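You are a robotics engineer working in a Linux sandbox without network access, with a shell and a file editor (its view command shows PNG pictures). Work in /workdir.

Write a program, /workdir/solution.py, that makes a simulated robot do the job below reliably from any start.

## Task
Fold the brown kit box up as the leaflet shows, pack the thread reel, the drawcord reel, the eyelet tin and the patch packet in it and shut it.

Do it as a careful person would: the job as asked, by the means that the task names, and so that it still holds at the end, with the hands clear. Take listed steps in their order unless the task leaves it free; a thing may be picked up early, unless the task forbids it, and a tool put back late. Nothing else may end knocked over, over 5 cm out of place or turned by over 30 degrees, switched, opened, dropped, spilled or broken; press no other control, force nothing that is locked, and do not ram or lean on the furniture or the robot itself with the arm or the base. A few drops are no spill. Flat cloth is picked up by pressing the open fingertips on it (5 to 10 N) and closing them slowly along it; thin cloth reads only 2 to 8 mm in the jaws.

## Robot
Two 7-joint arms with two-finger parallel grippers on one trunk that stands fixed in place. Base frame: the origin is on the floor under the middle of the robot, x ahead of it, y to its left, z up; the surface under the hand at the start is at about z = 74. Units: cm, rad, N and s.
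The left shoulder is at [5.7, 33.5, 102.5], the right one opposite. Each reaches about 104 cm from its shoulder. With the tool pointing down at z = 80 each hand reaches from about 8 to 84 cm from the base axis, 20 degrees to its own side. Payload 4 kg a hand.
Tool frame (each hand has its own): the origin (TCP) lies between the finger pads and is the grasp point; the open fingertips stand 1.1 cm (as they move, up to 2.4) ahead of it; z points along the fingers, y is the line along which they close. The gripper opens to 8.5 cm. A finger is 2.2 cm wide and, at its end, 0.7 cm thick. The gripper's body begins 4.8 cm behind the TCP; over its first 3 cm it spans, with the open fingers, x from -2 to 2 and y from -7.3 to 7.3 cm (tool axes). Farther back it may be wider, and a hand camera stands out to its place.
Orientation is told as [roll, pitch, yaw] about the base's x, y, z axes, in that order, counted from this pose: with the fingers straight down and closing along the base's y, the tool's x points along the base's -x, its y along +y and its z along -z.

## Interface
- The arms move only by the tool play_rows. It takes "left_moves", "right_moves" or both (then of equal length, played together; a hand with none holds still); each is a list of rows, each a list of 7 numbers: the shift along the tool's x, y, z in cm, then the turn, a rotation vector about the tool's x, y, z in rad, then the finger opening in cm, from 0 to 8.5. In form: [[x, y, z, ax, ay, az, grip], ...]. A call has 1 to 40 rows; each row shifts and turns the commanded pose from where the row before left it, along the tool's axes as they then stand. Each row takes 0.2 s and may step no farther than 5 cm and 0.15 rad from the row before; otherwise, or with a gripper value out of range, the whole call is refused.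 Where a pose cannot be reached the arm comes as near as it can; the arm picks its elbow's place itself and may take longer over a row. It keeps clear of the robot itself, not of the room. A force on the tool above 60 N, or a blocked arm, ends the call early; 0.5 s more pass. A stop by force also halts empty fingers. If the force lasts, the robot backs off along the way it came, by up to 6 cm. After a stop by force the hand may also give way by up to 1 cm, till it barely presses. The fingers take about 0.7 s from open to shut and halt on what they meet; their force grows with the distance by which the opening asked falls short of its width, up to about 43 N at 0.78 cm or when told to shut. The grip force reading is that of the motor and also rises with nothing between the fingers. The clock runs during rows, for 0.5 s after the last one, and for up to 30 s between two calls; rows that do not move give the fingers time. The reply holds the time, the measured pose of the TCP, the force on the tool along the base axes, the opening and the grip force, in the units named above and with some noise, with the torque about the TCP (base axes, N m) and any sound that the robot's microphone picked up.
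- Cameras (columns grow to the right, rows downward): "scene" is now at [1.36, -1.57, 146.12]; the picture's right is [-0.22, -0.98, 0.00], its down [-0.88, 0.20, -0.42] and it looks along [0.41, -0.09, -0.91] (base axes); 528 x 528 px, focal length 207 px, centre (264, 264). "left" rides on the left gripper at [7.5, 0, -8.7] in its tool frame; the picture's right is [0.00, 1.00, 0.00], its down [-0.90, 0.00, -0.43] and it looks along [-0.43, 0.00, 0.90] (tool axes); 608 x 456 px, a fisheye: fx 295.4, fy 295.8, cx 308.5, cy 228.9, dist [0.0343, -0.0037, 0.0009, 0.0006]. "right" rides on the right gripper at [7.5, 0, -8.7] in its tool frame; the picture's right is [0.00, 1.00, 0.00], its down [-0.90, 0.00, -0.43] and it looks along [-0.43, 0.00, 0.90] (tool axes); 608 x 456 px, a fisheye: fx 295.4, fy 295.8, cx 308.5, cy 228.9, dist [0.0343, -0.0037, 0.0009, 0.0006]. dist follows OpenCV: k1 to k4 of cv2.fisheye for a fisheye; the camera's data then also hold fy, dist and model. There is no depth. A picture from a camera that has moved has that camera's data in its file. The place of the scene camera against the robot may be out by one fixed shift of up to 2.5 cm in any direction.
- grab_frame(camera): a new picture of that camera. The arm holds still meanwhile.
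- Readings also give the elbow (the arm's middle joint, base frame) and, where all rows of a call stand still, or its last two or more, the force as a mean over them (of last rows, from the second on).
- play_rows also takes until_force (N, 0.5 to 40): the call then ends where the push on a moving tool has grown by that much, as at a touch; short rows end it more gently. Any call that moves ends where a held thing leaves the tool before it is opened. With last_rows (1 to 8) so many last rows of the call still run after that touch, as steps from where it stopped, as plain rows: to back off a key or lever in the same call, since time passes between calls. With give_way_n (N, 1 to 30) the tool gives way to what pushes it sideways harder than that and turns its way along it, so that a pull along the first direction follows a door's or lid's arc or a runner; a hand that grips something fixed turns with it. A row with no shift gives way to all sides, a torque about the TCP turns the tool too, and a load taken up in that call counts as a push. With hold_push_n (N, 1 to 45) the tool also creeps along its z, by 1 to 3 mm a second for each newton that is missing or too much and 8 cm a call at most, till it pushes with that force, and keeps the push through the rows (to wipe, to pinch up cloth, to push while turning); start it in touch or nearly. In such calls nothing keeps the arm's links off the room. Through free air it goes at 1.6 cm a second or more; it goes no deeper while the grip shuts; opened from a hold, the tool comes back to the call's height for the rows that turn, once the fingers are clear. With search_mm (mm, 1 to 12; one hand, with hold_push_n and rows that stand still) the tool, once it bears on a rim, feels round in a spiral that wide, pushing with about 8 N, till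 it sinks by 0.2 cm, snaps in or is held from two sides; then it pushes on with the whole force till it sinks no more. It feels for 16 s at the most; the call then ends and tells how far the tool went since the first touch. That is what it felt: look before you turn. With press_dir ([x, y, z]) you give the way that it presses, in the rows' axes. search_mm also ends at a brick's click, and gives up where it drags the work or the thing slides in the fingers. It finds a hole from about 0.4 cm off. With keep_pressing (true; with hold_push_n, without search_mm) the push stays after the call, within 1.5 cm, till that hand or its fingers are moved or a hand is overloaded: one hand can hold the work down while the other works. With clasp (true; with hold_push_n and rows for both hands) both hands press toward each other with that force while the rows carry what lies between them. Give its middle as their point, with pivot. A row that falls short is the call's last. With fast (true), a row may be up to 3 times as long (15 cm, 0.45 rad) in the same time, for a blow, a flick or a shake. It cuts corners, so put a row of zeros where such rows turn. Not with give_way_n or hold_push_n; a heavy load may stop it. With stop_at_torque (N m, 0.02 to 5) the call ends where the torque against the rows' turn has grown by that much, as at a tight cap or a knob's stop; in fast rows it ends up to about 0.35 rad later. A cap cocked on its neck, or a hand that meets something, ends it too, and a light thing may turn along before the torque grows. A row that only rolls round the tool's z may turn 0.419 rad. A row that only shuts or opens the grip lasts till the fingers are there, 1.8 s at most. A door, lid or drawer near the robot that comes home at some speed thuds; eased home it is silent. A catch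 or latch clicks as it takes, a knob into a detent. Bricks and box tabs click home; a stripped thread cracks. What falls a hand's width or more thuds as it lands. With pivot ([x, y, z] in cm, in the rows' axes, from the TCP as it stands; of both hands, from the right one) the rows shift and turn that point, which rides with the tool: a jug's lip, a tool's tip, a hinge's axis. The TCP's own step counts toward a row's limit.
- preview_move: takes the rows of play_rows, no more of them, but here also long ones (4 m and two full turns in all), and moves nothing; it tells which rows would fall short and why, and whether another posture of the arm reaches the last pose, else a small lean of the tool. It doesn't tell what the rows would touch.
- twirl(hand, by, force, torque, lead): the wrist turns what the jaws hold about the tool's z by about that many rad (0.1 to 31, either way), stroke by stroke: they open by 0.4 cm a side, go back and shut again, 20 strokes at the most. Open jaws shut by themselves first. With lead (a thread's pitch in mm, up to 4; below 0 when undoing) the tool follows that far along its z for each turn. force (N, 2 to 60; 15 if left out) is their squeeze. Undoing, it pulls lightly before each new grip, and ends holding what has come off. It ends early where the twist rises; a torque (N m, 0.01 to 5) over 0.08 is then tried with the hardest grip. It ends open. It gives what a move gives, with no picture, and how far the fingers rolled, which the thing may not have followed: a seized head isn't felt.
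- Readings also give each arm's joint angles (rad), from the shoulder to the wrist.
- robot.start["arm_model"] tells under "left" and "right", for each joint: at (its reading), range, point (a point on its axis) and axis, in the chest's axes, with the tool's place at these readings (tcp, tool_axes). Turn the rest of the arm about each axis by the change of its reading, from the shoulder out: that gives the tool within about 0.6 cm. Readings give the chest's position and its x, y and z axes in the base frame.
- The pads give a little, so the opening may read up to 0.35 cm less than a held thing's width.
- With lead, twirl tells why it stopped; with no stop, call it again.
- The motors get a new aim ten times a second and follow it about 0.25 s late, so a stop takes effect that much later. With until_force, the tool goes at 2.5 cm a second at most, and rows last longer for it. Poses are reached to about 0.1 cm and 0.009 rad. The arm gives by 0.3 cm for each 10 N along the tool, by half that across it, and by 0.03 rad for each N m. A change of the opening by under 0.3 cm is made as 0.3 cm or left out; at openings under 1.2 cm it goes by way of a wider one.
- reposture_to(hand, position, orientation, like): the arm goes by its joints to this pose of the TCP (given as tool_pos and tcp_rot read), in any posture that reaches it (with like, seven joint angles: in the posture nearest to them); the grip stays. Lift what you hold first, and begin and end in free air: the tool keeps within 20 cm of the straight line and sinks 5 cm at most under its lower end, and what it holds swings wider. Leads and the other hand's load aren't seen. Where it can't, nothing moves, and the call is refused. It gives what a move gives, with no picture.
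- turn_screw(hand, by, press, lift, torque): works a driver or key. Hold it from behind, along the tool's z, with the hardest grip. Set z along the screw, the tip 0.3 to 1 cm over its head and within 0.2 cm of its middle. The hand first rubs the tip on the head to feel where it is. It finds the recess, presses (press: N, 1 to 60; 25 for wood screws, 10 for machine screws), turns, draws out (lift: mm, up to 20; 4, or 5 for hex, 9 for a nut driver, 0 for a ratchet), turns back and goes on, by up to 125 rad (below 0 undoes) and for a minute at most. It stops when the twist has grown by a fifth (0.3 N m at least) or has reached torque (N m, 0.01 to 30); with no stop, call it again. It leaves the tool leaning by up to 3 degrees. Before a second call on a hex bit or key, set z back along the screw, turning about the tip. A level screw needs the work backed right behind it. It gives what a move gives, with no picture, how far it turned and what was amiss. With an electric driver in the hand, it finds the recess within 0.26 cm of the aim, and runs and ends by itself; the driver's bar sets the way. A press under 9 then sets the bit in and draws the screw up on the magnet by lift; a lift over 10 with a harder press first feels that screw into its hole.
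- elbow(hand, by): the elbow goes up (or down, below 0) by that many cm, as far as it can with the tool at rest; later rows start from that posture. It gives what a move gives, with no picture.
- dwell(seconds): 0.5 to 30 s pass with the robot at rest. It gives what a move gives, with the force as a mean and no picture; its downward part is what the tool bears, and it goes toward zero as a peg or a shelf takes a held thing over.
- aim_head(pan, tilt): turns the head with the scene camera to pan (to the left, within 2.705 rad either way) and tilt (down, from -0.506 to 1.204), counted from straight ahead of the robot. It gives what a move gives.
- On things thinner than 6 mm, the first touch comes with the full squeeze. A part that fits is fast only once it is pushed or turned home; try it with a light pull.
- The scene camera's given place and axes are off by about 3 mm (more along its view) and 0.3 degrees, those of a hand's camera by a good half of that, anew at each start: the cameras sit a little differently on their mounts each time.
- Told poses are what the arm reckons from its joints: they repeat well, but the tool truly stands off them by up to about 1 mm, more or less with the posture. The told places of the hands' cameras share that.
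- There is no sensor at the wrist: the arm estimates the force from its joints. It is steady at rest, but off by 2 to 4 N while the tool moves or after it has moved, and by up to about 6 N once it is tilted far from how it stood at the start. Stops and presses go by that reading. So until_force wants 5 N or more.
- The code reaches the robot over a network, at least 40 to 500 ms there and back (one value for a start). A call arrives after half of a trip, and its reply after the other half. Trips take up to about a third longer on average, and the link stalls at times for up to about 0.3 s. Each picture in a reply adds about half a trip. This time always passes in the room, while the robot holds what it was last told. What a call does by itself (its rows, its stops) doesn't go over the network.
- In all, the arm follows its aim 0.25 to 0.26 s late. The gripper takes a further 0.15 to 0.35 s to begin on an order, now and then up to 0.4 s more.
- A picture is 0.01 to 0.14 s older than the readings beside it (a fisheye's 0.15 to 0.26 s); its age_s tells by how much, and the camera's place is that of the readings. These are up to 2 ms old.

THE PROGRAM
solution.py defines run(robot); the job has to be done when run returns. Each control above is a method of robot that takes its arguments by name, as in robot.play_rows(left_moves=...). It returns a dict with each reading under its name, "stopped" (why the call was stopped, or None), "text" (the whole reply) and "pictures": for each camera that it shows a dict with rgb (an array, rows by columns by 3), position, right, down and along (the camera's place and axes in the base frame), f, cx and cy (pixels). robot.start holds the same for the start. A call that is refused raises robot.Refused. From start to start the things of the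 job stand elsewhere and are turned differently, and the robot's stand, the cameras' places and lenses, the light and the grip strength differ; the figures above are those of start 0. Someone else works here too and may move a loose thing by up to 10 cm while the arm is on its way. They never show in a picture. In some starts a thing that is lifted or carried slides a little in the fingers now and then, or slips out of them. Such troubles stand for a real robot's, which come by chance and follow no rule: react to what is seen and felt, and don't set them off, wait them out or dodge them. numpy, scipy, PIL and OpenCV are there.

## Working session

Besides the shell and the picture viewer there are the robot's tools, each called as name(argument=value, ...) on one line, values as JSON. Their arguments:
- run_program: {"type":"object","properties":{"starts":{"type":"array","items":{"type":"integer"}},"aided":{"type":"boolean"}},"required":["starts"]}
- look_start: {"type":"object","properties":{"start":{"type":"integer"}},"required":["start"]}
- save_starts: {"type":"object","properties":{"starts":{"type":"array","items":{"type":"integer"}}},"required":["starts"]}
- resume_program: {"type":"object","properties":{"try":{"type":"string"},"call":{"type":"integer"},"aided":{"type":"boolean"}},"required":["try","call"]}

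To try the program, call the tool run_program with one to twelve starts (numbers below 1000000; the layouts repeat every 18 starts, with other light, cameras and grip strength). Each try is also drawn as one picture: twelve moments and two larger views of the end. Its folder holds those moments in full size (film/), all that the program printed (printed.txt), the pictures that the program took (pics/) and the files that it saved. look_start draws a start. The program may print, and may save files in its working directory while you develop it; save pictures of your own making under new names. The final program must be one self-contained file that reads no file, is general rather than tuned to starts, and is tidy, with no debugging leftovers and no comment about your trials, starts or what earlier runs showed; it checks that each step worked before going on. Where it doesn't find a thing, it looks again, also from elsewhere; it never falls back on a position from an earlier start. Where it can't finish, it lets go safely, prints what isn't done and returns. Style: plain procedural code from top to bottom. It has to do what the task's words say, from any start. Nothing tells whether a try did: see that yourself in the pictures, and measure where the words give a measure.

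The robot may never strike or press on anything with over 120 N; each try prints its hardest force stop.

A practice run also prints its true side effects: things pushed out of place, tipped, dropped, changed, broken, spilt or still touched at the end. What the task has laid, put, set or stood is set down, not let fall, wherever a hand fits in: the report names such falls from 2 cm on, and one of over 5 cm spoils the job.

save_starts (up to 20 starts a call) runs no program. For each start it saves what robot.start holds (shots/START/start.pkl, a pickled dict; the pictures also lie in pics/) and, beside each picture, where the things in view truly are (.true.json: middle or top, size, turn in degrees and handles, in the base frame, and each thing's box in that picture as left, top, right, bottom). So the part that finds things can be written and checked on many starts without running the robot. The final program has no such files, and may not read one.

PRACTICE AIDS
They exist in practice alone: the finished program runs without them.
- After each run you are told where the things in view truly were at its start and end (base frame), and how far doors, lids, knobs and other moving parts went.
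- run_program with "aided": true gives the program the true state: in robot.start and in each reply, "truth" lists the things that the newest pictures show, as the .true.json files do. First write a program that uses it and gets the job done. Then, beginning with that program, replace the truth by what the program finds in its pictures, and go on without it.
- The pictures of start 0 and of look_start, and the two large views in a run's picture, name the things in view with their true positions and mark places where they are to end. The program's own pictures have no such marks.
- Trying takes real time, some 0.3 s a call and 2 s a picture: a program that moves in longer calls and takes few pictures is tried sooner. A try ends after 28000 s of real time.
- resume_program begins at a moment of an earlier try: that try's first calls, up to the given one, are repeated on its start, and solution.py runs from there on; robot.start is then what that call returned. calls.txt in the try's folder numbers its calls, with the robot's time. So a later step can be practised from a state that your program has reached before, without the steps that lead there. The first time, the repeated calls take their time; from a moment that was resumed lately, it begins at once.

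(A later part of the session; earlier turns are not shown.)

```bash
cd /workdir && cat src/c_move.py src/g_pack.py src/h_run.py; cat dev/lg.sh dev/build.sh dev/mkresume.py dev/offline.py; tail -5 solution.py
```

```text
# ---------------------------------------------------------------------------- moving

def call(control, **arguments):
    reply = getattr(world["robot"], control)(**arguments)
    if "left_tool_pos" in reply:
        world["now"] = reply
    world["clicks"] = world.get("clicks", 0) + str(reply.get("heard", "")).count("click")
    return reply


def measured(hand):
    now = world["now"]
    axes = Rotation.from_euler("xyz", now[hand + "_tcp_rot"]).as_matrix() @ TOOL_DOWN
    return np.array(now[hand + "_tool_pos"], float), axes, now[hand + "_opening"]


def aim(hand):
    return world["aim"][hand]


def aim_where_it_is(hand):
    world["aim"][hand] = measured(hand)[:2] + (aim(hand)[2],)


def force(hand):
    return np.array(world["now"][hand + "_force"], float)


def fingertips(hand):
    tcp, axes, opening = measured(hand)
    return tcp + axes[:, 2] * tip_reach(opening)


def move_hands(paths, step=3.0, rest=0, must_reach=True, **options):
    """Take each hand through its poses in straight lines, all in step, then stand still for `rest` rows.
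    True if a touch that was asked for ended the move."""
    passed = {hand: [aim(hand)] for hand in paths}
    rows = {hand: [] for hand in paths}
    for goals in zip(*paths.values()):
        legs = [(goal[0] - way[-1][0], Rotation.from_matrix(way[-1][1].T @ goal[1]).as_rotvec(), goal[2])
                for goal, way in zip(goals, passed.values())]
        count = int(np.ceil(max(max(np.linalg.norm(shift) / step, np.linalg.norm(spin) / 0.12, 1e-3) for shift, spin, _ in legs)))
        for hand, (shift, spin, opening) in zip(paths, legs):
            for _ in range(count):
                tcp, axes, _ = passed[hand][-1]
                rows[hand].append([float(v) for v in (*(axes.T @ shift / count), *(spin / count), opening)])
                passed[hand].append((tcp + shift / count, axes @ Rotation.from_rotvec(spin / count).as_matrix(), opening))
    for hand in paths:
        rows[hand] += [[0.0] * 6 + rows[hand][-1][6:]] * rest
    for first in range(0, len(rows[hand]), 40):
        reply = call("play_rows", **{hand + "_moves": rows[hand][first:first + 40] for hand in paths}, **options)
        short = "out of reach" in reply["text"]
        for hand in paths:
            world["aim"][hand] = passed[hand][:first + 41][-1]
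        for hand in HANDS:
            if reply["stopped"] or hand in paths and (short or "hold_push_n" in options):
                aim_where_it_is(hand)
        if reply["stopped"] and "as much as was asked" in reply["stopped"]:
            return True
        if reply["stopped"] or short and must_reach:
            raise Failed(reply["stopped"] or "a hand could not reach its place")
    return False


def move(hand, *poses, **options):
    return move_hands({hand: poses}, **options)


def set_opening(hand, opening):
    if abs(aim(hand)[2] - opening) > 0.01:
        move(hand, shifted(aim(hand), 0, opening), rest=2)


def rise(hand, height):
    """Go straight up until the fingertips are this high over the table."""
    missing = world["table"] + height - fingertips(hand)[2]
    if missing > 0.5:
        slack = measured(hand)[0], *aim(hand)[1:]
        move(hand, slack, shifted(slack, UP * missing), must_reach=False)


def sweep_gap(hand, start, end, opening):
    """The least gap to the table's things, the room and the other arm while the joints go from start to end."""
    q = start + np.linspace(0, 1, 14)[:, None] * (end - start)
    middles, radii = arm_balls(hand, q, opening)
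    beside, sizes = arm_balls(other(hand), joints(other(hand))[None], aim(other(hand))[2])
    gaps = np.minimum(room_gap(middles, radii), ball_gap(middles, radii, beside[0], sizes))
    gaps = np.minimum(gaps, (middles[..., 2] - radii).min(1) - world["table"] - 5.5)
    if "box" in world:
        card = from_box(raised_points())
        gaps = np.minimum(gaps, ball_gap(middles, radii, card, np.full(len(card), 1.0)))
    return gaps.min() - min(0.0, gaps[0] - 1.5, gaps[-1] - 1.5)


def home_pose(hand):
    return np.array([42.0, 40.0 * outward(hand), world["table"] + 34.0]), attitude(0.0), 0.0


def travel(hand, pose, q):
    """Go through free air to a pose, in the posture q, by a detour if the direct way is too tight."""
    opening = min(aim(hand)[2], pose[2])
    set_opening(hand, opening)
    here, stops = measured(hand), []
    for via in (shifted(here, 12 * UP), shifted(pose, 12 * UP), shifted(here, 24 * UP), shifted(pose, 24 * UP), home_pose(hand)):
        _, found, _, _, margin = postures(hand, [[via]])
        if margin.max() > 0:
            stops.append((via, found[margin.argmax()]))

    def merit(way):
        passed = [joints(hand)] + [like for _, like in way]
        return min(1.4, *(sweep_gap(hand, a, b, opening) for a, b in zip(passed, passed[1:]))) - 0.1 * len(way)

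    ways = [[(pose, q)]] + [[a, (pose, q)] for a in stops] + [[a, b, (pose, q)] for a in stops for b in stops if a is not b]
    for _ in range(4):
        way = ways[0] if merit(ways[0]) > 1.25 else max(ways, key=merit)
        ways = [each for each in ways if each is not way] or ways
        try:
            for via, like in way:
                reply = call("reposture_to", hand=hand, position=via[0].tolist(), like=like.tolist(),
                             orientation=Rotation.from_matrix(via[1] @ TOOL_DOWN).as_euler("xyz").tolist())
                world["aim"][hand] = (via[0], via[1], opening)
                if reply["stopped"]:
                    aim_where_it_is(hand)
                    raise Failed(reply["stopped"])
        except world["robot"].Refused:
            continue
        return set_opening(hand, pose[2])
    raise Failed(f"the {hand} arm found no way to its place")


def go_to(hand, options):
    """Go to the first pose of the option that has the most room. Gives that option's number."""
    number, q, margin = best_way(hand, options)
    if margin < 0:
        park(other(hand))
        number, q, margin = best_way(hand, options)
    if margin < 0:
        raise Failed(f"there is no room for the {hand} hand")
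    rise(hand, 11.0)
    travel(hand, options[number][0], q)
    return number


def park(hand):
    """Take the hand up and out to its own side."""
    rise(hand, 12.0)
    pose = home_pose(hand)
    if np.linalg.norm(measured(hand)[0] - pose[0]) > 3:
        travel(hand, pose, best_way(hand, [[pose]])[1])


def press_down(hand, newtons, brace=(0, 0, 0)):
    """Press down, a little slanted toward `brace` (box frame), and leave the push on.
    The arm is the spring: the farther it reaches out, the softer it is."""
    brace = box_axes() @ brace
    reach = np.linalg.norm((measured(hand)[0] - shoulder_of(hand))[:2])
    for _ in range(6):
        felt, (tcp, axes, opening), there = force(hand), aim(hand), measured(hand)[0]
        goal = tcp - UP * (newtons - felt[2]) * reach / 1100
        if felt[2] > 0.4 * newtons:
            goal = goal + brace * np.clip((0.2 * felt[2] + felt @ brace) / 16, -0.45, 0.45)
        goal = there + (goal - there) * min(1.0, 3.0 / np.linalg.norm(goal - there))
        if np.linalg.norm(goal - tcp) < 0.17:
            return
        move(hand, (goal, axes, opening), step=0.6, rest=2)


def wait(seconds):
    call("dwell", seconds=seconds)


# ---------------------------------------------------------------------------- packing and shutting

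# Where each thing goes in the tray, and the bearing of the hand camera there (box frame).
PLACES = {"patch packet": ((-2.9, -3.2), 45), "thread reel": ((3.2, -3.5), 135),
          "drawcord reel": ((2.9, 2.5), 45), "eyelet tin": ((-3.1, 2.6), 135)}


def is_packed(name):
    return name in world["things"] and np.abs(to_box(world["things"][name][0])[:2]).max() < 7


def pack(name):
    """Take a thing from the table and set it down in its corner of the tray."""
    hand, (width, length, _), (spot, bearing) = "left", THINGS[name], PLACES[name]
    if is_packed(name):
        return
    world["fetching"] = name

    def holding(place, side, lean, height, opening):
        return tip_pose([*place[:2], 0], turn(UP, side) @ attitude(0, lean), opening, (0, 0, -0.9))[0] + UP * (height + 0.9), \
            box_axes() @ turn(UP, side) @ attitude(0, lean), opening

    def taking(side, lean, height, opening=width + 2.4):
        place, yaw = world["things"][name]
        return holding(to_box(place), side + (length > width) * (yaw - world["box"][2]), lean, height, opening)

    choices = [(side, put, lean) for lean in (0, 15, -15) for side in range(0, 360, 180 if length > width else 30) for put in (bearing, bearing + 180)]
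    options = [[taking(side, lean, 12), taking(side, lean, 0.5), holding(spot, put, lean, 9, width), holding(spot, put, lean, 0.8, width + 0.8)]
               for side, put, lean in choices]
    side, put, lean = choices[go_to(hand, options)]
    look_at_thing(hand, name)
    move(hand, taking(side, lean, 12), taking(side, lean, 4.5))
    if move(hand, taking(side, lean, 0.5), step=0.5, until_force=9):
        raise Failed(f"the fingers met something beside the {name}")
    move(hand, taking(side, lean, 0.5, width - 0.4), rest=3)
    held = measured(hand)[2]
    if abs(held - width) > 0.5 or world["now"][hand + "_grasp_force"] < 8:
        raise Failed(f"the {name} was not caught")
    move(hand, taking(side, lean, 8.0, width - 0.4), step=1.5)
    del world["things"][name]
    move(hand, holding(spot, put, lean, 8.0, width - 0.4), step=2.0)
    look(hand)
    move(hand, holding(spot, put, lean, 8.0, width - 0.4), holding(spot, put, lean, 2.8, width - 0.4), step=1.5)
    move(hand, holding(spot, put, lean, 0.6, width - 0.4), step=0.4, until_force=6)
    set_opening(hand, width + 0.8)
    rise(hand, 13.0)
    world["things"][name] = from_box([*spot, 0.3]), world["box"][2] + put
    look_at_thing(hand, name)
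    if not is_packed(name):
        raise Failed(f"the {name} is not in the box")


def shut_lid():
    """The right hand brings the lid over while the left one stops the tray and tucks the flap in."""
    back, top = hinge_of("back wall"), (crease_of("back wall") + 5.14 * UP, UP, Y)
    start = world["angles"]["back wall"] - 10

    def at_front(y, z, axes):
        return against(np.array([0, y - MIDDLE, MIDDLE + z]), Y, axes)

    stops = [attitude(side, lean, 45) for lean in (0, -20) for side in (0, 180, 90, 270)]
    pushes = [attitude(side, lean, -45) for lean in (0, -20, 20) for side in (0, 180)]
    stop_options = [[at_front(10, 12, axes), at_front(8.3, 4, axes), at_front(6.9, 6.6, axes)] for axes in stops]
    push_options = [[shifted(on_face(back, start, 18.5, axes, 3), 10 * UP - 6 * box_axes() @ Y), on_face(back, start, 18.5, axes),
                     on_face(back, 92, 15, axes), on_face(top, 75, 7, axes), on_face(top, 93, 13, axes)] for axes in pushes]
    stop = stops[go_to("left", stop_options)]
    push = pushes[go_to("right", push_options)]
    look("left")

    def press(*poses):
        move("right", *poses, step=0.6, rest=2)
        if np.linalg.norm(force("right")) > 16:
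            raise Failed("the lid caught on the box's rim")

    move("left", at_front(9.5, 4, stop), at_front(8.35, 4, stop), step=1.5)
    move("right", on_face(back, start, 21, push, 3), on_face(back, start, 18.5, push))
    move("right", *[on_face(back, a, np.interp(a, [60, 92], [18.5, 15]), push) for a in np.linspace(start, 92, 13)], step=1.5)
    for angles in ((20, 36), (42, 48), (56, 64)):
        press(*[on_face(top, a, np.interp(a, [0, 60], [10, 7]), push) for a in angles])
    move("left", at_front(11, 4, stop), at_front(11, 7.3, stop), step=1.5)
    press(on_face(top, 72, 7, push))
    look("left")
    move("left", at_front(9, 7, stop), at_front(6.8, 6.6, stop), step=0.7, rest=2)
    press(on_face(top, 80, 7, push))
    move("left", at_front(8.8, 6.5, stop), at_front(8.8, 4, stop), at_front(8.35, 4, stop), step=0.7)
    for angle, radius in ((84, 8), (87, 10), (90, 12.5), (94.5, 13)):
        press(on_face(top, angle, radius, push))
    wait(2)
    world["angles"].update({"back wall": 88.0, "lid": 94.5, "flap": 85.0})
    move("right", shifted(aim("right"), 2 * UP), step=0.5)
    rise("right", 20.0)
    move("left", at_front(11, 4, stop))
    rise("left", 16.0)
    wait(3)
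    look("left", "lid")
    if world["angles"]["back wall"] + world["angles"]["lid"] < 174:
        raise Failed("the lid did not stay shut")


# ---------------------------------------------------------------------------- the job

def begin(robot):
    start = robot.start
    world.update({"robot": robot, "now": start, "arms": start["arm_model"], "chest": np.array(start["chest position"]),
                  "chest axes": np.array(start["chest axes"]).T, "table": 74.0, "things": {}, "angles": dict.fromkeys(PANELS, 0.0)})
    world["aim"] = {hand: (*measured(hand)[:2], 8.5) for hand in HANDS}


def let_go():
    """Open the fingers if they hold something, and take both hands up."""
    world["fetching"] = None
    for hand in HANDS:
        try:
            if aim(hand)[2] > 1:
                set_opening(hand, min(8.5, measured(hand)[2] + 1.2))
            rise(hand, 20.0)
        except Failed as trouble:
            print(f"The {hand} hand could not be raised: {trouble}")


STEPS = [("fold the near side up", fold_side, "near"), ("fold the far side up", fold_side, "far"),
         ("fold the front ears in", fold_ears, "front"), ("fold the back ears in", fold_ears, "back"),
         ("fold and lock the front wall", fold_front), ("raise the back wall", raise_back),
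         ("fold the near wing", fold_wing, "near"), ("fold the far wing", fold_wing, "far"), ("fold the flap", fold_flap),
         ("set the tray on its floor", lower_tray), *[(f"pack the {name}", pack, name) for name in THINGS], ("shut the lid", shut_lid)]


def run(robot):
    begin(robot)
    done, failures, surveyed = 0, 0, False
    while done < len(STEPS) and failures < 4:
        what, step, *arguments = STEPS[done]
        try:
            if not surveyed:
                survey()
            step(*arguments)
            done, failures, surveyed = done + 1, 0, True
        except (Failed, robot.Refused) as trouble:
            print(f"Trying to {what}: {trouble}")
            failures, surveyed = failures + 1, False
            let_go()
    let_go()
    print("Not done: " + "; ".join(step[0] for step in STEPS[done:]) if done < len(STEPS) else "The box is folded, packed and shut.")
# lg.sh run step [n] : condensed log of a step's first attempt
awk -v s="$2" '/^== /{on=($2==s && !seen); if(on)seen=1} on' /workdir/runs/$1/log.txt | grep -v "look<\|rise<\|travel<\|set_opening<\|survey\|   edge" | sed 's/<[a-z_]* / /; s/  */ /g' | cut -c1-125 | head -${3:-60}
cd /workdir; cat src/*.py dev/hooks.py "$@" > solution.py; python3 -m py_compile solution.py
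"""python dev/mkresume.py runs/NNN_startK CALL [step]  -> /tmp/resume.py"""
import sys,glob,pickle,base64,zlib
d,c=sys.argv[1],int(sys.argv[2])
f=sorted(glob.glob(f'{d}/state{c:04d}_*.pkl'))
if f: w=pickle.load(open(f[-1],'rb')); i=int(f[-1].split('_')[-1][:-4])
else: w=pickle.load(open(glob.glob(f'{d}/look{c:04d}_*.pkl')[0],'rb'))['world']; i=0
if len(sys.argv)>3: i=int(sys.argv[3])
w['now']={}
b=base64.b64encode(zlib.compress(pickle.dumps(w))).decode()
open('/tmp/resume.py','w').write(f'''
import base64,zlib
def begin(robot):
    global survey
    world.update(pickle.loads(zlib.decompress(base64.b64decode("{b}")))); world['robot']=robot; world['now']=robot.start; DEV['n']={c}; dev_take(robot.start)
    real=survey
    def survey():
        global survey
        survey=real
STEPS=STEPS[{i}:]
''')
print('step',i)
import pickle,json,glob,time,sys
for f in sorted(glob.glob('/workdir/src/*.py')): exec(compile(open(f).read(),f,'exec'))
np.set_printoptions(precision=2,suppress=True,linewidth=200)
def load_start(i):
    s=pickle.load(open(f'/workdir/shots/{i}/start.pkl','rb'))
    T={}
    for c in ['scene','left','right']:
        for t in json.load(open(f'/workdir/shots/{i}/pics/000_{c}.true.json'))['things']: T[t['name']]=t
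    world.clear(); world.update({'now':s,'arms':s['arm_model'],'chest':np.array(s['chest position']),'chest axes':np.array(s['chest axes']).T,'table':74.0})
    b=T['brown kit box']; world['box']=np.array([b['centre'][0],b['centre'][1],(b['yaw'])%360-180])
    world['aim']={h:(np.array(s[h+'_tool_pos']),TOOL_DOWN,8.5) for h in HANDS}
    return s,T
        call('grab_frame',camera='scene'); true_things()
    log('   edge',world['edge'][0],'leaflet',world['leaflet'][0],world['things']); return True
def look_at_thing(hand,name):
    p=take_picture(hand); keep('thing',pics=[p],name=name); old=world['things'][name][0]; true_things()
    if np.linalg.norm((world['things'][name][0]-old)[:2])>2.5: raise Failed('the thing has been moved')
```

run_program(starts=[2,6,4,5,8,13], aided=true)

```text
start 2: the program ran to its end; ended at 662 s after 269 calls; force stops 0; side effects: none; picture: runs/060_start2/film.png
truly, at the start (base frame, cm): brown kit box middle [44.1, -22.2, 74.1], turned 178.0 degrees; thread reel middle [36.9, 2.9, 75.6], turned 80.0 degrees; brown kit box inside top [44.1, -22.3, 74.3], turned 178.0 degrees; drawcord reel middle [48.8, 15.1, 75.2], turned 59.0 degrees; eyelet tin middle [37.3, 10.6, 75.0], turned -76.0 degrees; patch packet middle [49.5, 2.9, 75.1], turned -96.0 degrees; red long-sleeved top middle [69.1, 29.3, 76.4], its own corners (two of the hem, then the upper outer ends) [[70.4, 38.9, 74.5], [77.9, 20.7, 74.3], [71.6, 25.0, 74.8], [63.6, 28.7, 74.3]], the middle of its top edge [75.7, 31.7, 74.1], 20% lying open; brown kit box left side middle [54.3, -22.4, 74.1], turned to -0.0 degrees (shut 90.0, open 0.0); brown kit box left front ear middle [54.6, -11.7, 74.1], turned to -0.0 degrees (shut 90.0, open 0.0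); brown kit box front wall middle [44.4, -11.4, 74.1], turned to -0.0 degrees (shut 90.0, open 0.0); brown kit box inner wall middle [44.6, -5.7, 74.1], turned to 0.0 degrees (shut 90.0, open 0.0); brown kit box wall top middle [44.5, -8.6, 74.1], turned to -0.0 degrees (shut 90.0, open 0.0); brown kit box left back ear middle [54.0, -33.1, 74.1], turned to 0.0 degrees (shut 90.0, open 0.0); brown kit box back wall middle [43.8, -32.9, 74.1], turned to -0.0 degrees (shut 90.0, open 0.0); brown kit box right side middle [33.9, -21.9, 74.1], turned to -0.0 degrees (shut 90.0, open 0.0); brown kit box right front ear middle [34.2, -11.2, 74.1], turned to -0.0 degrees (shut 90.0, open 0.0)
truly, at the end (base frame, cm): brown kit box middle [47.2, -23.4, 74.2], turned -176.0 degrees; thread reel middle [36.9, 2.9, 75.6], turned 80.0 degrees; brown kit box inside top [47.3, -23.6, 74.3], turned -176.0 degrees; drawcord reel middle [48.8, 15.1, 75.2], turned 59.0 degrees; eyelet tin middle [37.3, 10.6, 75.0], turned -76.0 degrees; patch packet middle [49.5, 2.9, 75.1], turned -96.0 degrees; brown kit box inner wall middle [46.5, -11.5, 77.7], turned to 77.4 degrees (shut 90.0, open 0.0); brown kit box left front ear middle [51.5, -15.1, 76.7], turned to 86.1 degrees (shut 90.0, open 0.0); brown kit box right front ear middle [42.1, -15.8, 76.6], turned to 88.9 degrees (shut 90.0, open 0.0); brown kit box left back ear middle [52.6, -31.0, 76.7], turned to 87.5 degrees (shut 90.0, open 0.0); brown kit box right back ear middle [43.0, -31.5, 76.6], turned to 89.8 degrees (shut 90.0, open 0.0); brown kit box right side middle [39.7, -23.9, 76.7], turned to 91.6 degrees (shut 90.0, open 0.0); brown kit box left side middle [54.9, -22.9, 76.7], turned to 89.3 degrees (shut 90.0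, open 0.0); brown kit box front wall middle [46.6, -12.7, 74.7], turned to 12.6 degrees (shut 90.0, open 0.0); brown kit box wall top middle [46.4, -10.1, 75.6], turned to 40.3 degrees (shut 90.0, open 0.0); brown kit box back wall middle [47.9, -34.1, 74.1], turned to -0.0 degrees (shut 90.0, open 0.0)
truly, parts that move: brown kit box left side turns from 90 (shut) to 0 (open) degrees: -0 at the start, -0 to 153.4 on the way, 89.3 at the end; brown kit box left front ear turns from 90 (shut) to 0 (open) degrees: -0 at the start, -53.2 to 148.3 on the way, 86.1 at the end; brown kit box front wall turns from 90 (shut) to 0 (open) degrees: -0 at the start, -0 to 90.7 on the way, 12.6 at the end; brown kit box inner wall turns from 90 (shut) to 0 (open) degrees: 0 at the start, 0 to 137.5 on the way, 77.4 at the end; brown kit box wall top turns from 90 (shut) to 0 (open) degrees: -0 at the start, -0 to 72.5 on the way, 40.3 at the end; brown kit box left back ear turns from 90 (shut) to 0 (open) degrees: 0 at the start, -53.2 to 150.2 on the way, 87.5 at the end; brown kit box back wall turns from 90 (shut) to 0 (open) degrees: -0 at the start, -0 to -0 on the way, -0 at the end; brown kit box right side turns from 90 (shut) to 0 (open) degrees: -0 at the start, -0 to 157.7 on the way, 91.6 at the end
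Trying to fold and lock the front wall: the inner wall's tabs did not click in
Trying to fold and lock the front wall: the inner wall's tabs did not click in
Trying to fold and lock the front wall: the inner wall's tabs did not click in
Trying to fold and lock the front wall: the inner wall's tabs did not click in
Not done: fold and lock the front wall; raise the back wall; fold the near wing; fold the far wing; fold the flap; set the tray on its floor; pack the patch packet; pack the thread reel; pack the drawcord reel; pack the eyelet tin; shut the lid

start 6: the program ran to its end; ended at 579 s after 265 calls; force stops 0; side effects: none; picture: runs/060_start6/film.png
truly, at the start (base frame, cm): brown kit box middle [39.3, -22.1, 74.1], turned 180.0 degrees; thread reel middle [32.7, 13.0, 75.6], turned 76.0 degrees; brown kit box inside top [39.3, -22.3, 74.3], turned 180.0 degrees; drawcord reel middle [41.5, 23.2, 75.2], turned 94.0 degrees; eyelet tin middle [30.8, 22.9, 75.0], turned -107.0 degrees; patch packet middle [38.9, 11.5, 75.1], turned -85.0 degrees; red long-sleeved top middle [59.1, 39.3, 76.4], its own corners (two of the hem, then the upper outer ends) [[60.4, 48.9, 74.5], [67.9, 30.7, 74.3], [61.5, 35.0, 74.8], [53.6, 38.8, 74.3]], the middle of its top edge [65.7, 41.7, 74.1], 20% lying open; leaflet middle [64.3, -10.6, 87.3], turned -84.0 degrees; brown kit box front wall middle [39.4, -11.4, 74.1], turned to -0.0 degrees (shut 90.0, open 0.0); brown kit box left front ear middle [49.6, -11.5, 74.1], turned to -0.0 degrees (shut 90.0, open 0.0); brown kit box wall top middle [39.4, -8.5, 74.1], turned to -0.0 degrees (shut 90.0, open 0.0); brown kit box inner wall middle [39.5, -5.7, 74.1], turned to 0.0 degrees (shut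 90.0, open 0.0); brown kit box left side middle [49.6, -22.2, 74.1], turned to -0.0 degrees (shut 90.0, open 0.0); brown kit box right front ear middle [29.2, -11.3, 74.1], turned to -0.0 degrees (shut 90.0, open 0.0); brown kit box right side middle [29.1, -22.0, 74.1], turned to -0.0 degrees (shut 90.0, open 0.0); brown kit box back wall middle [39.2, -32.8, 74.1], turned to -0.0 degrees (shut 90.0, open 0.0)
truly, at the end (base frame, cm): brown kit box middle [38.6, -23.1, 74.2], turned -171.0 degrees; thread reel middle [32.7, 13.0, 75.6], turned 76.0 degrees; brown kit box inside top [38.7, -23.2, 74.3], turned -171.0 degrees; drawcord reel middle [41.5, 23.2, 75.2], turned 94.0 degrees; eyelet tin middle [30.8, 22.9, 75.0], turned -107.0 degrees; patch packet middle [38.9, 11.5, 75.1], turned -85.0 degrees; brown kit box inner wall middle [36.7, -11.2, 77.8], turned to 76.3 degrees (shut 90.0, open 0.0); brown kit box left front ear middle [42.0, -14.4, 76.7], turned to 85.8 degrees (shut 90.0, open 0.0); brown kit box right back ear middle [35.3, -31.6, 76.7], turned to 88.4 degrees (shut 90.0, open 0.0); brown kit box right front ear middle [32.7, -16.0, 76.7], turned to 87.2 degrees (shut 90.0, open 0.0); brown kit box left back ear middle [44.7, -30.1, 76.7], turned to 87.1 degrees (shut 90.0, open 0.0); brown kit box right side middle [31.1, -24.3, 76.7], turned to 90.8 degrees (shut 90.0, open 0.0); brown kit box left side middle [46.2, -21.8, 76.7], turned to 90.7 degrees (shut 90.0, open 0.0); brown kit box front wall middle [36.9, -12.5, 74.7], turned to 12.6 degrees (shut 90.0, open 0.0); brown kit box wall top middle [36.4, -9.9, 75.5], turned to 39.6 degrees (shut 90.0, open 0.0); brown kit box back wall middle [40.4, -33.6, 74.2], turned to 0.0 degrees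 (shut 90.0, open 0.0)
truly, parts that move: brown kit box front wall turns from 90 (shut) to 0 (open) degrees: -0 at the start, -0 to 90.7 on the way, 12.6 at the end; brown kit box left front ear turns from 90 (shut) to 0 (open) degrees: -0 at the start, -66.8 to 148.3 on the way, 85.8 at the end; brown kit box wall top turns from 90 (shut) to 0 (open) degrees: -0 at the start, -0 to 71.6 on the way, 39.6 at the end; brown kit box inner wall turns from 90 (shut) to 0 (open) degrees: 0 at the start, 0 to 138.2 on the way, 76.3 at the end; brown kit box left side turns from 90 (shut) to 0 (open) degrees: -0 at the start, -0 to 157.4 on the way, 90.7 at the end; brown kit box right front ear turns from 90 (shut) to 0 (open) degrees: -0 at the start, -68.7 to 150.5 on the way, 87.2 at the end; brown kit box right side turns from 90 (shut) to 0 (open) degrees: -0 at the start, -0 to 157.9 on the way, 90.8 at the end; brown kit box back wall turns from 90 (shut) to 0 (open) degrees: -0 at the start, -0 to -0 on the way, 0 at the end
Trying to fold and lock the front wall: the inner wall's tabs did not click in
Trying to fold and lock the front wall: the inner wall's tabs did not click in
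Trying to fold and lock the front wall: the inner wall's tabs did not click in
Trying to fold and lock the front wall: the inner wall's tabs did not click in
Not done: fold and lock the front wall; raise the back wall; fold the near wing; fold the far wing; fold the flap; set the tray on its floor; pack the patch packet; pack the thread reel; pack the drawcord reel; pack the eyelet tin; shut the lid

start 4: the program ran to its end; ended at 297 s after 117 calls; force stops 0; side effects: none; picture: runs/060_start4/film.png
truly, at the start (base frame, cm): brown kit box middle [63.2, -22.8, 74.1], turned -169.0 degrees; thread reel middle [58.0, 12.5, 75.6], turned 111.0 degrees; brown kit box inside top [63.3, -23.0, 74.3], turned -169.0 degrees; drawcord reel middle [71.0, 18.9, 75.2], turned 61.0 degrees; eyelet tin middle [59.1, 19.1, 75.0], turned -121.0 degrees; patch packet middle [71.6, 5.5, 75.1], turned -118.0 degrees; brown kit box right front ear middle [51.2, -14.1, 74.1], turned to -0.0 degrees (shut 90.0, open 0.0); brown kit box right side middle [53.2, -24.7, 74.1], turned to -0.0 degrees (shut 90.0, open 0.0); brown kit box front wall middle [61.2, -12.3, 74.1], turned to -0.0 degrees (shut 90.0, open 0.0); brown kit box wall top middle [60.7, -9.4, 74.1], turned to -0.0 degrees (shut 90.0, open 0.0); brown kit box inner wall middle [60.2, -6.6, 74.1], turned to 0.0 degrees (shut 90.0, open 0.0); brown kit box right back ear middle [55.2, -35.2, 74.1], turned to 0.0 degrees (shut 90.0, open 0.0); brown kit box back wall middle [65.2, -33.4, 74.1], turned to -0.0 degrees (shut 90.0, open 0.0); brown kit box left front ear middle [71.3, -10.4, 74.1], turned to -0.0 degrees (shut 90.0, open 0.0); brown kit box left side middle [73.3, -20.9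, 74.1], turned to -0.0 degrees (shut 90.0, open 0.0)
truly, at the end (base frame, cm): brown kit box middle [60.4, -14.7, 74.2], turned -177.0 degrees; thread reel middle [58.0, 12.5, 75.6], turned 111.0 degrees; brown kit box inside top [60.4, -14.9, 74.3], turned -177.0 degrees; drawcord reel middle [71.0, 18.9, 75.2], turned 61.0 degrees; eyelet tin middle [59.1, 19.1, 75.0], turned -121.0 degrees; patch packet middle [71.6, 5.5, 75.1], turned -118.0 degrees; brown kit box right side middle [50.2, -15.3, 74.2], turned to 1.1 degrees (shut 90.0, open 0.0); brown kit box right back ear middle [50.8, -25.9, 74.2], turned to -0.0 degrees (shut 90.0, open 0.0); brown kit box left side middle [70.6, -14.1, 74.2], turned to 0.6 degrees (shut 90.0, open 0.0); brown kit box front wall middle [59.7, -4.0, 74.2], turned to 0.0 degrees (shut 90.0, open 0.0); brown kit box wall top middle [59.6, -1.1, 74.2], turned to -0.0 degrees (shut 90.0, open 0.0); brown kit box back wall middle [61.0, -25.4, 74.2], turned to -0.0 degrees (shut 90.0, open 0.0); brown kit box left front ear middle [69.9, -3.4, 74.2], turned to 0.0 degrees (shut 90.0, open 0.0); brown kit box right front ear middle [49.6, -4.5, 74.2], turned to -0.0 degrees (shut 90.0, open 0.0); brown kit box inner wall middle [59.4, 1.8, 74.2], turned to -0.0 degrees (shut 90.0, open 0.0); brown kit box left back ear middle [71.2, -24.8, 74.2], turned to 0.0 degrees (shut 90.0, open 0.0)
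truly, parts that move: brown kit box right front ear turns from 90 (shut) to 0 (open) degrees: -0 at the start, -0 to -0 on the way, -0 at the end; brown kit box right side turns from 90 (shut) to 0 (open) degrees: -0 at the start, -0 to 5.4 on the way, 1.1 at the end; brown kit box front wall turns from 90 (shut) to 0 (open) degrees: -0 at the start, -0 to -0 on the way, 0 at the end; brown kit box wall top turns from 90 (shut) to 0 (open) degrees: -0 at the start, -0 to -0 on the way, -0 at the end; brown kit box inner wall turns from 90 (shut) to 0 (open) degrees: 0 at the start, 0 to 0 on the way, -0 at the end; brown kit box right back ear turns from 90 (shut) to 0 (open) degrees: 0 at the start, 0 to 0 on the way, -0 at the end; brown kit box back wall turns from 90 (shut) to 0 (open) degrees: -0 at the start, -0 to 0.1 on the way, -0 at the end; brown kit box left front ear turns from 90 (shut) to 0 (open) degrees: -0 at the start, -0 to -0 on the way, 0 at the end
Trying to fold the near side up: stopped in row 4 (right hand): the held thing left the tool; the commanded pose is now the measured one
Trying to fold the near side up: stopped in row 4 (right hand): the held thing left the tool; the commanded pose is now the measured one
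Trying to fold the near side up: stopped in row 4 (right hand): the held thing left the tool; the commanded pose is now the measured one
Trying to fold the near side up: stopped in row 4 (right hand): the held thing left the tool; the commanded pose is now the measured one
Not done: fold the near side up; fold the far side up; fold the front ears in; fold the back ears in; fold and lock the front wall; raise the back wall; fold the near wing; fold the far wing; fold the flap; set the tray on its floor; pack the patch packet; pack the thread reel; pack the drawcord reel; pack the eyelet tin; shut the lid

start 5: the program ran to its end; ended at 635 s after 267 calls; force stops 0; side effects: none; picture: runs/060_start5/film.png
truly, at the start (base frame, cm): brown kit box middle [41.9, -15.2, 74.1], turned 173.0 degrees; thread reel middle [31.8, 16.0, 75.6], turned 91.0 degrees; brown kit box inside top [41.9, -15.4, 74.3], turned 173.0 degrees; drawcord reel middle [38.9, 20.7, 75.2], turned 95.0 degrees; eyelet tin middle [26.6, 24.7, 75.0], turned -64.0 degrees; patch packet middle [40.6, 11.1, 75.1], turned -109.0 degrees; leaflet middle [66.3, -11.4, 87.3], turned -94.0 degrees; brown kit box front wall middle [43.1, -4.6, 74.1], turned to -0.0 degrees (shut 90.0, open 0.0); brown kit box left side middle [52.0, -16.4, 74.1], turned to -0.0 degrees (shut 90.0, open 0.0); brown kit box wall top middle [43.4, -1.7, 74.1], turned to -0.0 degrees (shut 90.0, open 0.0); brown kit box left front ear middle [53.2, -5.7, 74.1], turned to -0.0 degrees (shut 90.0, open 0.0); brown kit box inner wall middle [43.8, 1.1, 74.1], turned to 0.0 degrees (shut 90.0, open 0.0); brown kit box right side middle [31.7, -14.1, 74.1], turned to -0.0 degrees (shut 90.0,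 open 0.0); brown kit box right front ear middle [33.0, -3.4, 74.1], turned to -0.0 degrees (shut 90.0, open 0.0); brown kit box back wall middle [40.7, -25.9, 74.1], turned to -0.0 degrees (shut 90.0, open 0.0); red long-sleeved top middle [59.1, 39.3, 76.4], its own corners (two of the hem, then the upper outer ends) [[60.4, 48.9, 74.5], [67.9, 30.7, 74.3], [61.6, 35.0, 74.8], [53.6, 38.7, 74.3]], the middle of its top edge [65.7, 41.7, 74.1], 20% lying open
truly, at the end (base frame, cm): brown kit box middle [38.7, -19.6, 74.2], turned -167.0 degrees; thread reel middle [31.8, 16.0, 75.6], turned 91.0 degrees; brown kit box inside top [38.8, -19.8, 74.3], turned -167.0 degrees; drawcord reel middle [38.9, 20.7, 75.2], turned 95.0 degrees; eyelet tin middle [26.6, 24.7, 75.0], turned -64.0 degrees; patch packet middle [40.6, 11.1, 75.1], turned -109.0 degrees; brown kit box inner wall middle [36.1, -8.0, 77.8], turned to 75.4 degrees (shut 90.0, open 0.0); brown kit box right back ear middle [35.8, -28.3, 76.7], turned to 89.5 degrees (shut 90.0, open 0.0); brown kit box right front ear middle [32.4, -12.8, 76.7], turned to 87.0 degrees (shut 90.0, open 0.0); brown kit box left front ear middle [41.6, -10.8, 76.6], turned to 87.7 degrees (shut 90.0, open 0.0); brown kit box left back ear middle [45.1, -26.4, 76.6], turned to 86.2 degrees (shut 90.0, open 0.0); brown kit box right side middle [31.3, -21.2, 76.7], turned to 90.7 degrees (shut 90.0, open 0.0); brown kit box left side middle [46.1, -17.9, 76.7], turned to 91.0 degrees (shut 90.0, open 0.0); brown kit box front wall middle [36.4, -9.2, 74.7], turned to 12.7 degrees (shut 90.0, open 0.0); brown kit box wall top middle [35.8, -6.6, 75.6], turned to 41.8 degrees (shut 90.0, open 0.0); brown kit box back wall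 middle [41.0, -30.1, 74.1], turned to -0.0 degrees (shut 90.0, open 0.0)
truly, parts that move: brown kit box front wall turns from 90 (shut) to 0 (open) degrees: -0 at the start, -0 to 90.7 on the way, 12.7 at the end; brown kit box left side turns from 90 (shut) to 0 (open) degrees: -0 at the start, -0 to 157.7 on the way, 91 at the end; brown kit box wall top turns from 90 (shut) to 0 (open) degrees: -0 at the start, -0 to 75.3 on the way, 41.8 at the end; brown kit box left front ear turns from 90 (shut) to 0 (open) degrees: -0 at the start, -67.8 to 151.4 on the way, 87.7 at the end; brown kit box inner wall turns from 90 (shut) to 0 (open) degrees: 0 at the start, 0 to 135.3 on the way, 75.4 at the end; brown kit box right side turns from 90 (shut) to 0 (open) degrees: -0 at the start, -0 to 158.1 on the way, 90.7 at the end; brown kit box right front ear turns from 90 (shut) to 0 (open) degrees: -0 at the start, -69.6 to 150.1 on the way, 87 at the end; brown kit box back wall turns from 90 (shut) to 0 (open) degrees: -0 at the start, -0 to -0 on the way, -0 at the end
Trying to fold and lock the front wall: the inner wall's tabs did not click in
Trying to fold and lock the front wall: the inner wall's tabs did not click in
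Trying to fold and lock the front wall: the inner wall's tabs did not click in
Trying to fold and lock the front wall: the inner wall's tabs did not click in
Not done: fold and lock the front wall; raise the back wall; fold the near wing; fold the far wing; fold the flap; set the tray on its floor; pack the patch packet; pack the thread reel; pack the drawcord reel; pack the eyelet tin; shut the lid

start 8: the program ran to its end; ended at 686 s after 300 calls; force stops 0; side effects: none; picture: runs/060_start8/film.png
truly, at the start (base frame, cm): brown kit box middle [51.9, -11.1, 74.1], turned 147.0 degrees; thread reel middle [37.0, 12.3, 75.6], turned 95.0 degrees; brown kit box inside top [51.8, -11.2, 74.3], turned 147.0 degrees; drawcord reel middle [51.2, 23.5, 75.2], turned 86.0 degrees; eyelet tin middle [37.1, 21.9, 75.0], turned -97.0 degrees; patch packet middle [50.2, 13.3, 75.1], turned -103.0 degrees; brown kit box right side middle [43.4, -5.5, 74.1], turned to -0.0 degrees (shut 90.0, open 0.0); brown kit box right back ear middle [37.5, -14.4, 74.1], turned to 0.0 degrees (shut 90.0, open 0.0); brown kit box back wall middle [46.0, -20.1, 74.1], turned to -0.0 degrees (shut 90.0, open 0.0); brown kit box right front ear middle [49.3, 3.5, 74.1], turned to -0.0 degrees (shut 90.0, open 0.0); brown kit box front wall middle [57.8, -2.1, 74.1], turned to -0.0 degrees (shut 90.0, open 0.0); brown kit box left side middle [60.4, -16.7, 74.1], turned to -0.0 degrees (shut 90.0, open 0.0); brown kit box wall top middle [59.4, 0.3, 74.1], turned to -0.0 degrees (shut 90.0, open 0.0); brown kit box left back ear middle [54.5, -25.6, 74.1], turned to 0.0 degrees (shut 90.0, open 0.0); brown kit box right lid wing middle [32.6, -23.8, 74.1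], turned to 0.0 degrees (shut 90.0, open 0.0); brown kit box lid middle [40.4, -28.6, 74.1], turned to 0.0 degrees (shut 90.0, open 0.0)
truly, at the end (base frame, cm): brown kit box middle [51.1, -13.7, 74.2], turned 174.0 degrees; thread reel middle [37.0, 12.3, 75.6], turned 95.0 degrees; brown kit box inside top [51.1, -13.9, 74.3], turned 174.0 degrees; drawcord reel middle [51.2, 23.5, 75.2], turned 86.0 degrees; eyelet tin middle [37.1, 21.9, 75.0], turned -97.0 degrees; patch packet middle [50.2, 13.3, 75.1], turned -103.0 degrees; brown kit box inner wall middle [52.3, -1.9, 77.7], turned to 77.2 degrees (shut 90.0, open 0.0); brown kit box right front ear middle [47.3, -5.2, 76.7], turned to 85.1 degrees (shut 90.0, open 0.0); brown kit box left front ear middle [56.7, -6.3, 76.7], turned to 87.0 degrees (shut 90.0, open 0.0); brown kit box left back ear middle [55.1, -22.0, 76.7], turned to 89.4 degrees (shut 90.0, open 0.0); brown kit box right back ear middle [45.6, -21.1, 76.7], turned to 88.9 degrees (shut 90.0, open 0.0); brown kit box left side middle [58.8, -14.5, 76.7], turned to 89.6 degrees (shut 90.0, open 0.0); brown kit box right side middle [43.6, -13.0, 76.7], turned to 90.6 degrees (shut 90.0, open 0.0); brown kit box front wall middle [52.2, -3.1, 74.7], turned to 12.7 degrees (shut 90.0, open 0.0); brown kit box wall top middle [52.5, -0.5, 75.6], turned to 41.5 degrees (shut 90.0, open 0.0); brown kit box back wall middle [50.1, -24.4, 74.1], turned to -0.0 degrees (shut 90.0, open 0.0)
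truly, parts that move: brown kit box right side turns from 90 (shut) to 0 (open) degrees: -0 at the start, -0 to 158.6 on the way, 90.6 at the end; brown kit box right back ear turns from 90 (shut) to 0 (open) degrees: 0 at the start, -71 to 153.2 on the way, 88.9 at the end; brown kit box back wall turns from 90 (shut) to 0 (open) degrees: -0 at the start, -0 to -0 on the way, -0 at the end; brown kit box right front ear turns from 90 (shut) to 0 (open) degrees: -0 at the start, -71.1 to 147.3 on the way, 85.1 at the end; brown kit box front wall turns from 90 (shut) to 0 (open) degrees: -0 at the start, -0 to 90.6 on the way, 12.7 at the end; brown kit box left side turns from 90 (shut) to 0 (open) degrees: -0 at the start, -0 to 154.4 on the way, 89.6 at the end; brown kit box wall top turns from 90 (shut) to 0 (open) degrees: -0 at the start, -0 to 74.4 on the way, 41.5 at the end; brown kit box left back ear turns from 90 (shut) to 0 (open) degrees: 0 at the start, -56.6 to 154.2 on the way, 89.4 at the end
Trying to fold the front ears in: stopped in row 23 (left hand): the arm was blocked; the commanded pose is now the measured one
Trying to fold and lock the front wall: the inner wall's tabs did not click in
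Trying to fold and lock the front wall: the inner wall's tabs did not click in
Trying to fold and lock the front wall: the inner wall's tabs did not click in
Trying to fold and lock the front wall: the inner wall's tabs did not click in
Not done: fold and lock the front wall; raise the back wall; fold the near wing; fold the far wing; fold the flap; set the tray on its floor; pack the patch packet; pack the thread reel; pack the drawcord reel; pack the eyelet tin; shut the lid

start 13: the program ran to its end; ended at 210 s after 116 calls; force stops 0; side effects: none; picture: runs/060_start13/film.png
truly, at the start (base frame, cm): brown kit box middle [42.0, -17.5, 74.1], turned -162.0 degrees; thread reel middle [37.9, 15.1, 75.6], turned 87.0 degrees; brown kit box inside top [42.1, -17.7, 74.3], turned -162.0 degrees; drawcord reel middle [52.7, 22.1, 75.2], turned 87.0 degrees; eyelet tin middle [41.4, 22.4, 75.0], turned -63.0 degrees; patch packet middle [48.1, 13.5, 75.1], turned -111.0 degrees; brown kit box left back ear middle [55.1, -24.4, 74.1], turned to 0.0 degrees (shut 90.0, open 0.0); brown kit box left side middle [51.7, -14.3, 74.1], turned to -0.0 degrees (shut 90.0, open 0.0); brown kit box back wall middle [45.4, -27.7, 74.1], turned to -0.0 degrees (shut 90.0, open 0.0); brown kit box left lid wing middle [57.4, -34.8, 74.1], turned to 0.0 degrees (shut 90.0, open 0.0); brown kit box left front ear middle [48.3, -4.1, 74.1], turned to -0.0 degrees (shut 90.0, open 0.0); brown kit box lid middle [48.6, -37.4, 74.1], turned to 0.0 degrees (shut 90.0, open 0.0); brown kit box front wall middle [38.6, -7.3, 74.1], turned to -0.0 degrees (shut 90.0, open 0.0); brown kit box right back ear middle [35.7, -30.9, 74.1], turned to 0.0 degrees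 (shut 90.0, open 0.0); brown kit box right side middle [32.3, -20.8, 74.1], turned to -0.0 degrees (shut 90.0, open 0.0); leaflet middle [76.1, -12.8, 87.3], turned -92.0 degrees
truly, at the end (base frame, cm): brown kit box middle [40.6, -17.5, 74.2], turned -169.0 degrees; thread reel middle [37.9, 15.1, 75.6], turned 87.0 degrees; brown kit box inside top [40.6, -17.7, 74.3], turned -169.0 degrees; drawcord reel middle [52.7, 22.1, 75.2], turned 87.0 degrees; eyelet tin middle [41.4, 22.4, 75.0], turned -63.0 degrees; patch packet middle [48.1, 13.5, 75.1], turned -111.0 degrees; brown kit box right side middle [30.5, -19.4, 74.2], turned to 1.0 degrees (shut 90.0, open 0.0); brown kit box left side middle [50.6, -15.6, 74.2], turned to 1.4 degrees (shut 90.0, open 0.0); brown kit box right front ear middle [28.5, -8.9, 74.2], turned to -0.0 degrees (shut 90.0, open 0.0); brown kit box back wall middle [42.6, -28.1, 74.2], turned to 0.0 degrees (shut 90.0, open 0.0); brown kit box left back ear middle [52.6, -26.1, 74.2], turned to 0.0 degrees (shut 90.0, open 0.0); brown kit box front wall middle [38.6, -7.0, 74.2], turned to 0.0 degrees (shut 90.0, open 0.0); brown kit box left front ear middle [48.6, -5.1, 74.2], turned to 0.0 degrees (shut 90.0, open 0.0); brown kit box right back ear middle [32.5, -29.9, 74.2], turned to -0.0 degrees (shut 90.0, open 0.0); brown kit box wall top middle [38.0, -4.2, 74.2], turned to -0.0 degrees (shut 90.0, open 0.0); brown kit box inner wall middle [37.5, -1.4, 74.2], turned to 0.0 degrees (shut 90.0, open 0.0)
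truly, parts that move: brown kit box left back ear turns from 90 (shut) to 0 (open) degrees: 0 at the start, 0 to 0 on the way, 0 at the end; brown kit box left side turns from 90 (shut) to 0 (open) degrees: -0 at the start, -0 to 1.4 on the way, 1.4 at the end; brown kit box back wall turns from 90 (shut) to 0 (open) degrees: -0 at the start, -0 to 0.3 on the way, 0 at the end; brown kit box left lid wing turns from 90 (shut) to 0 (open) degrees: 0 at the start, 0 to 0.1 on the way, 0.1 at the end; brown kit box left front ear turns from 90 (shut) to 0 (open) degrees: -0 at the start, -0 to -0 on the way, 0 at the end; brown kit box lid turns from 90 (shut) to 0 (open) degrees: 0 at the start, -0.1 to 0 on the way, -0.1 at the end; brown kit box front wall turns from 90 (shut) to 0 (open) degrees: -0 at the start, -0 to -0 on the way, 0 at the end; brown kit box right back ear turns from 90 (shut) to 0 (open) degrees: 0 at the start, 0 to 0 on the way, -0 at the end
Trying to fold the near side up: stopped in row 3 (left hand): the held thing left the tool; the commanded pose is now the measured one
Trying to fold the near side up: stopped in row 3 (left hand): the held thing left the tool; the commanded pose is now the measured one
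Trying to fold the near side up: stopped in row 3 (left hand): the held thing left the tool; the commanded pose is now the measured one
Trying to fold the near side up: stopped in row 3 (left hand): the held thing left the tool; the commanded pose is now the measured one
Not done: fold the near side up; fold the far side up; fold the front ears in; fold the back ears in; fold and lock the front wall; raise the back wall; fold the near wing; fold the far wing; fold the flap; set the tray on its floor; pack the patch packet; pack the thread reel; pack the drawcord reel; pack the eyelet tin; shut the lid
```

```bash
cd /workdir && echo 060_2; sh dev/lg.sh 060_start2 4 45; echo 059_1; sh dev/lg.sh 059_start1 4 40 | tail -22
```

```text
060_2
== 4 fold and lock the front wall t=307 call 118
 place front wall [ 46.43 -22.95 1.81] [2.2] -> [ 43.43 -21.45 0. ] [-1.0, -1.0, 6.2, 6.9, 4.1, 2.9, 0.3]
 margin best_pair left 0.55 [0, 7]
#123 take_places r[-0. -3. 1.3] F[0 0 0]
#124 press_down r[-0. -3. 0.7] F[-3 0 21]
#125 press_down r[-0. -2.9 0.7] F[-8 -5 38]
#126 press_down r[-0. -2.9 0.6] F[-9 -8 41]
#130 scoop l[-0. 17. 0.9] F[-1 -1 1] w4.95 g0
#131 scoop l[-0. 17. 0.3] F[ 0 -1 7] w5.01 g1
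#132 scoop l[ 0. 16.2 0.2] F[-3 17 8] w5.19 g10
#133 scoop l[ 0.1 15.9 1.9] F[-2 12 2] w5.16 g8 WT=9 IW=10
#134 scoop l[-0. 12.4 4.3] F[0 1 1] w5.01 g1 FW=5 IW=65
#135 scoop l[ 0. 19.7 6. ] F[ 0 -3 1] w4.95 g0 FW=-0 WT=1 IW=32
#137 fold_front l[-0. 19.8 1.3] F[ 0 -1 1]
#138 press_down r[ 0.1 -3. 0.6] F[-4 1 38]
#139 press_down r[ 0.1 -3. 0.7] F[-3 8 36]
#140 fold_front l[0. 4.6 3.4] F[ 1 -1 6] Ffe=89 FW=86 WT=13 IW=123 box=[ 46.7 -23.1 2. ]
#141 fold_front l[-0.1 5.3 2.5] F[ 4 -22 2] Nfe=90 FW=91 WT=18 IW=138
#142 fold_front l[-0.1 5.5 2.4] F[ 2 -15 10] WT=23 IW=136
#143 fold_front l[-0.1 5.5 1.6] F[-1 -9 10] Fs=91 WT=35 IW=131
#144 fold_front l[-0.1 5.7 1.4] F[ 1 -14 10] WT=42 IW=128
#145 fold_front l[-0.1 5.8 1.4] F[ -2 -12 18] WT=46 IW=125
#146 fold_front l[-0.1 5.9 1.3] F[ 0 -12 23] WT=50 IW=123
#147 fold_front l[-0.1 5.9 1.2] F[-2 -9 26] WT=56 IW=117
#148 fold_front l[-0. 5.8 1. ] F[-4 -8 30] FW=89 WT=72 IW=101
#149 fold_front l[-0. 5.8 1. ] F[-5 -7 34]
#150 fold_front l[-0. 5.8 1. ] F[-6 -6 37]
#151 fold_front l[0.1 5.7 1. ] F[-6 -4 40]
#152 fold_front l[0.1 5.7 0.9] F[-5 -4 41]
#153 fold_front l[0.1 5.6 0.9] F[-5 -4 42] IW=100
#154 fold_front l[0. 5.5 2.1] F[ 1 -5 0] WT=57 IW=108
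#155 fold_front l[0. 4.5 2.3] F[-1 -1 2] FW=86 WT=50 IW=95
 FAILED the inner wall's tabs did not click in
059_1
#115 press_down r[-0. -3. 0.7] F[-4 -5 38]
#116 press_down r[-0. -3. 0.7] F[-3 -7 38]
#120 scoop l[-0.1 16.9 1. ] F[1 1 0] w4.99 g0
#121 scoop l[-0.1 17. 0.2] F[1 1 4] w4.99 g0
#122 scoop l[ 0. 16.2 0.2] F[ 1 14 4] w5.28 g7
#123 scoop l[-0. 15.8 2.1] F[ 0 14 2] w5.28 g6 WT=11 IW=11
#124 scoop l[-0. 12.5 4.3] F[0 4 2] w5.04 g2 FW=1 WT=15 IW=61
#125 scoop l[ 0. 19.6 6. ] F[ 0 0 -1] w4.99 g0 FW=-0 WT=4 IW=29
#127 fold_front l[-0. 19.8 1.2] F[1 1 2]
#128 fold_front l[-0. 4.5 3.4] F[-2 -2 6] Ffe=95 FW=87 WT=17 IW=115
#129 fold_front l[-0. 4.6 3. ] F[-2 -7 10] FW=89 WT=14 IW=122
#130 fold_front l[-0. 6. 2.4] F[ 1 -16 2] Ffe=90 FW=91 WT=24 IW=136 box=[ 40.2 -17.2 -34.6]
#131 fold_front l[0.1 6.8 2.1] F[ -1 -21 9] Nfe=90 WT=51 IW=125
#132 fold_front l[0.1 6.8 1.7] F[ -4 -16 17] WT=56 IW=122
#133 fold_front l[0.1 7. 1.6] F[ -4 -20 19] WT=59 IW=120
#134 fold_front l[0.2 7. 1.4] F[ -5 -20 26] WT=68 IW=112 box=[ 40.4 -17. -34.6]
#135 fold_front l[0.2 7. 1.4] F[ -7 -20 32] WT=70 IW=110
#136 fold_front l[0.2 7. 1.4] F[ -9 -19 37] WT=71 IW=109
#137 fold_front l[0.2 7.1 1.3] F[-10 -18 42] FW=90
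#138 fold_front l[0.3 7.1 1. ] F[-10 -18 41] WT=95 IW=85 <<click, click>>
#139 fold_front l[-0.1 6.9 1.6] F[ 3 -7 -5] WT=93
#140 fold_front l[0.1 6.2 2. ] F[2 2 1]
```

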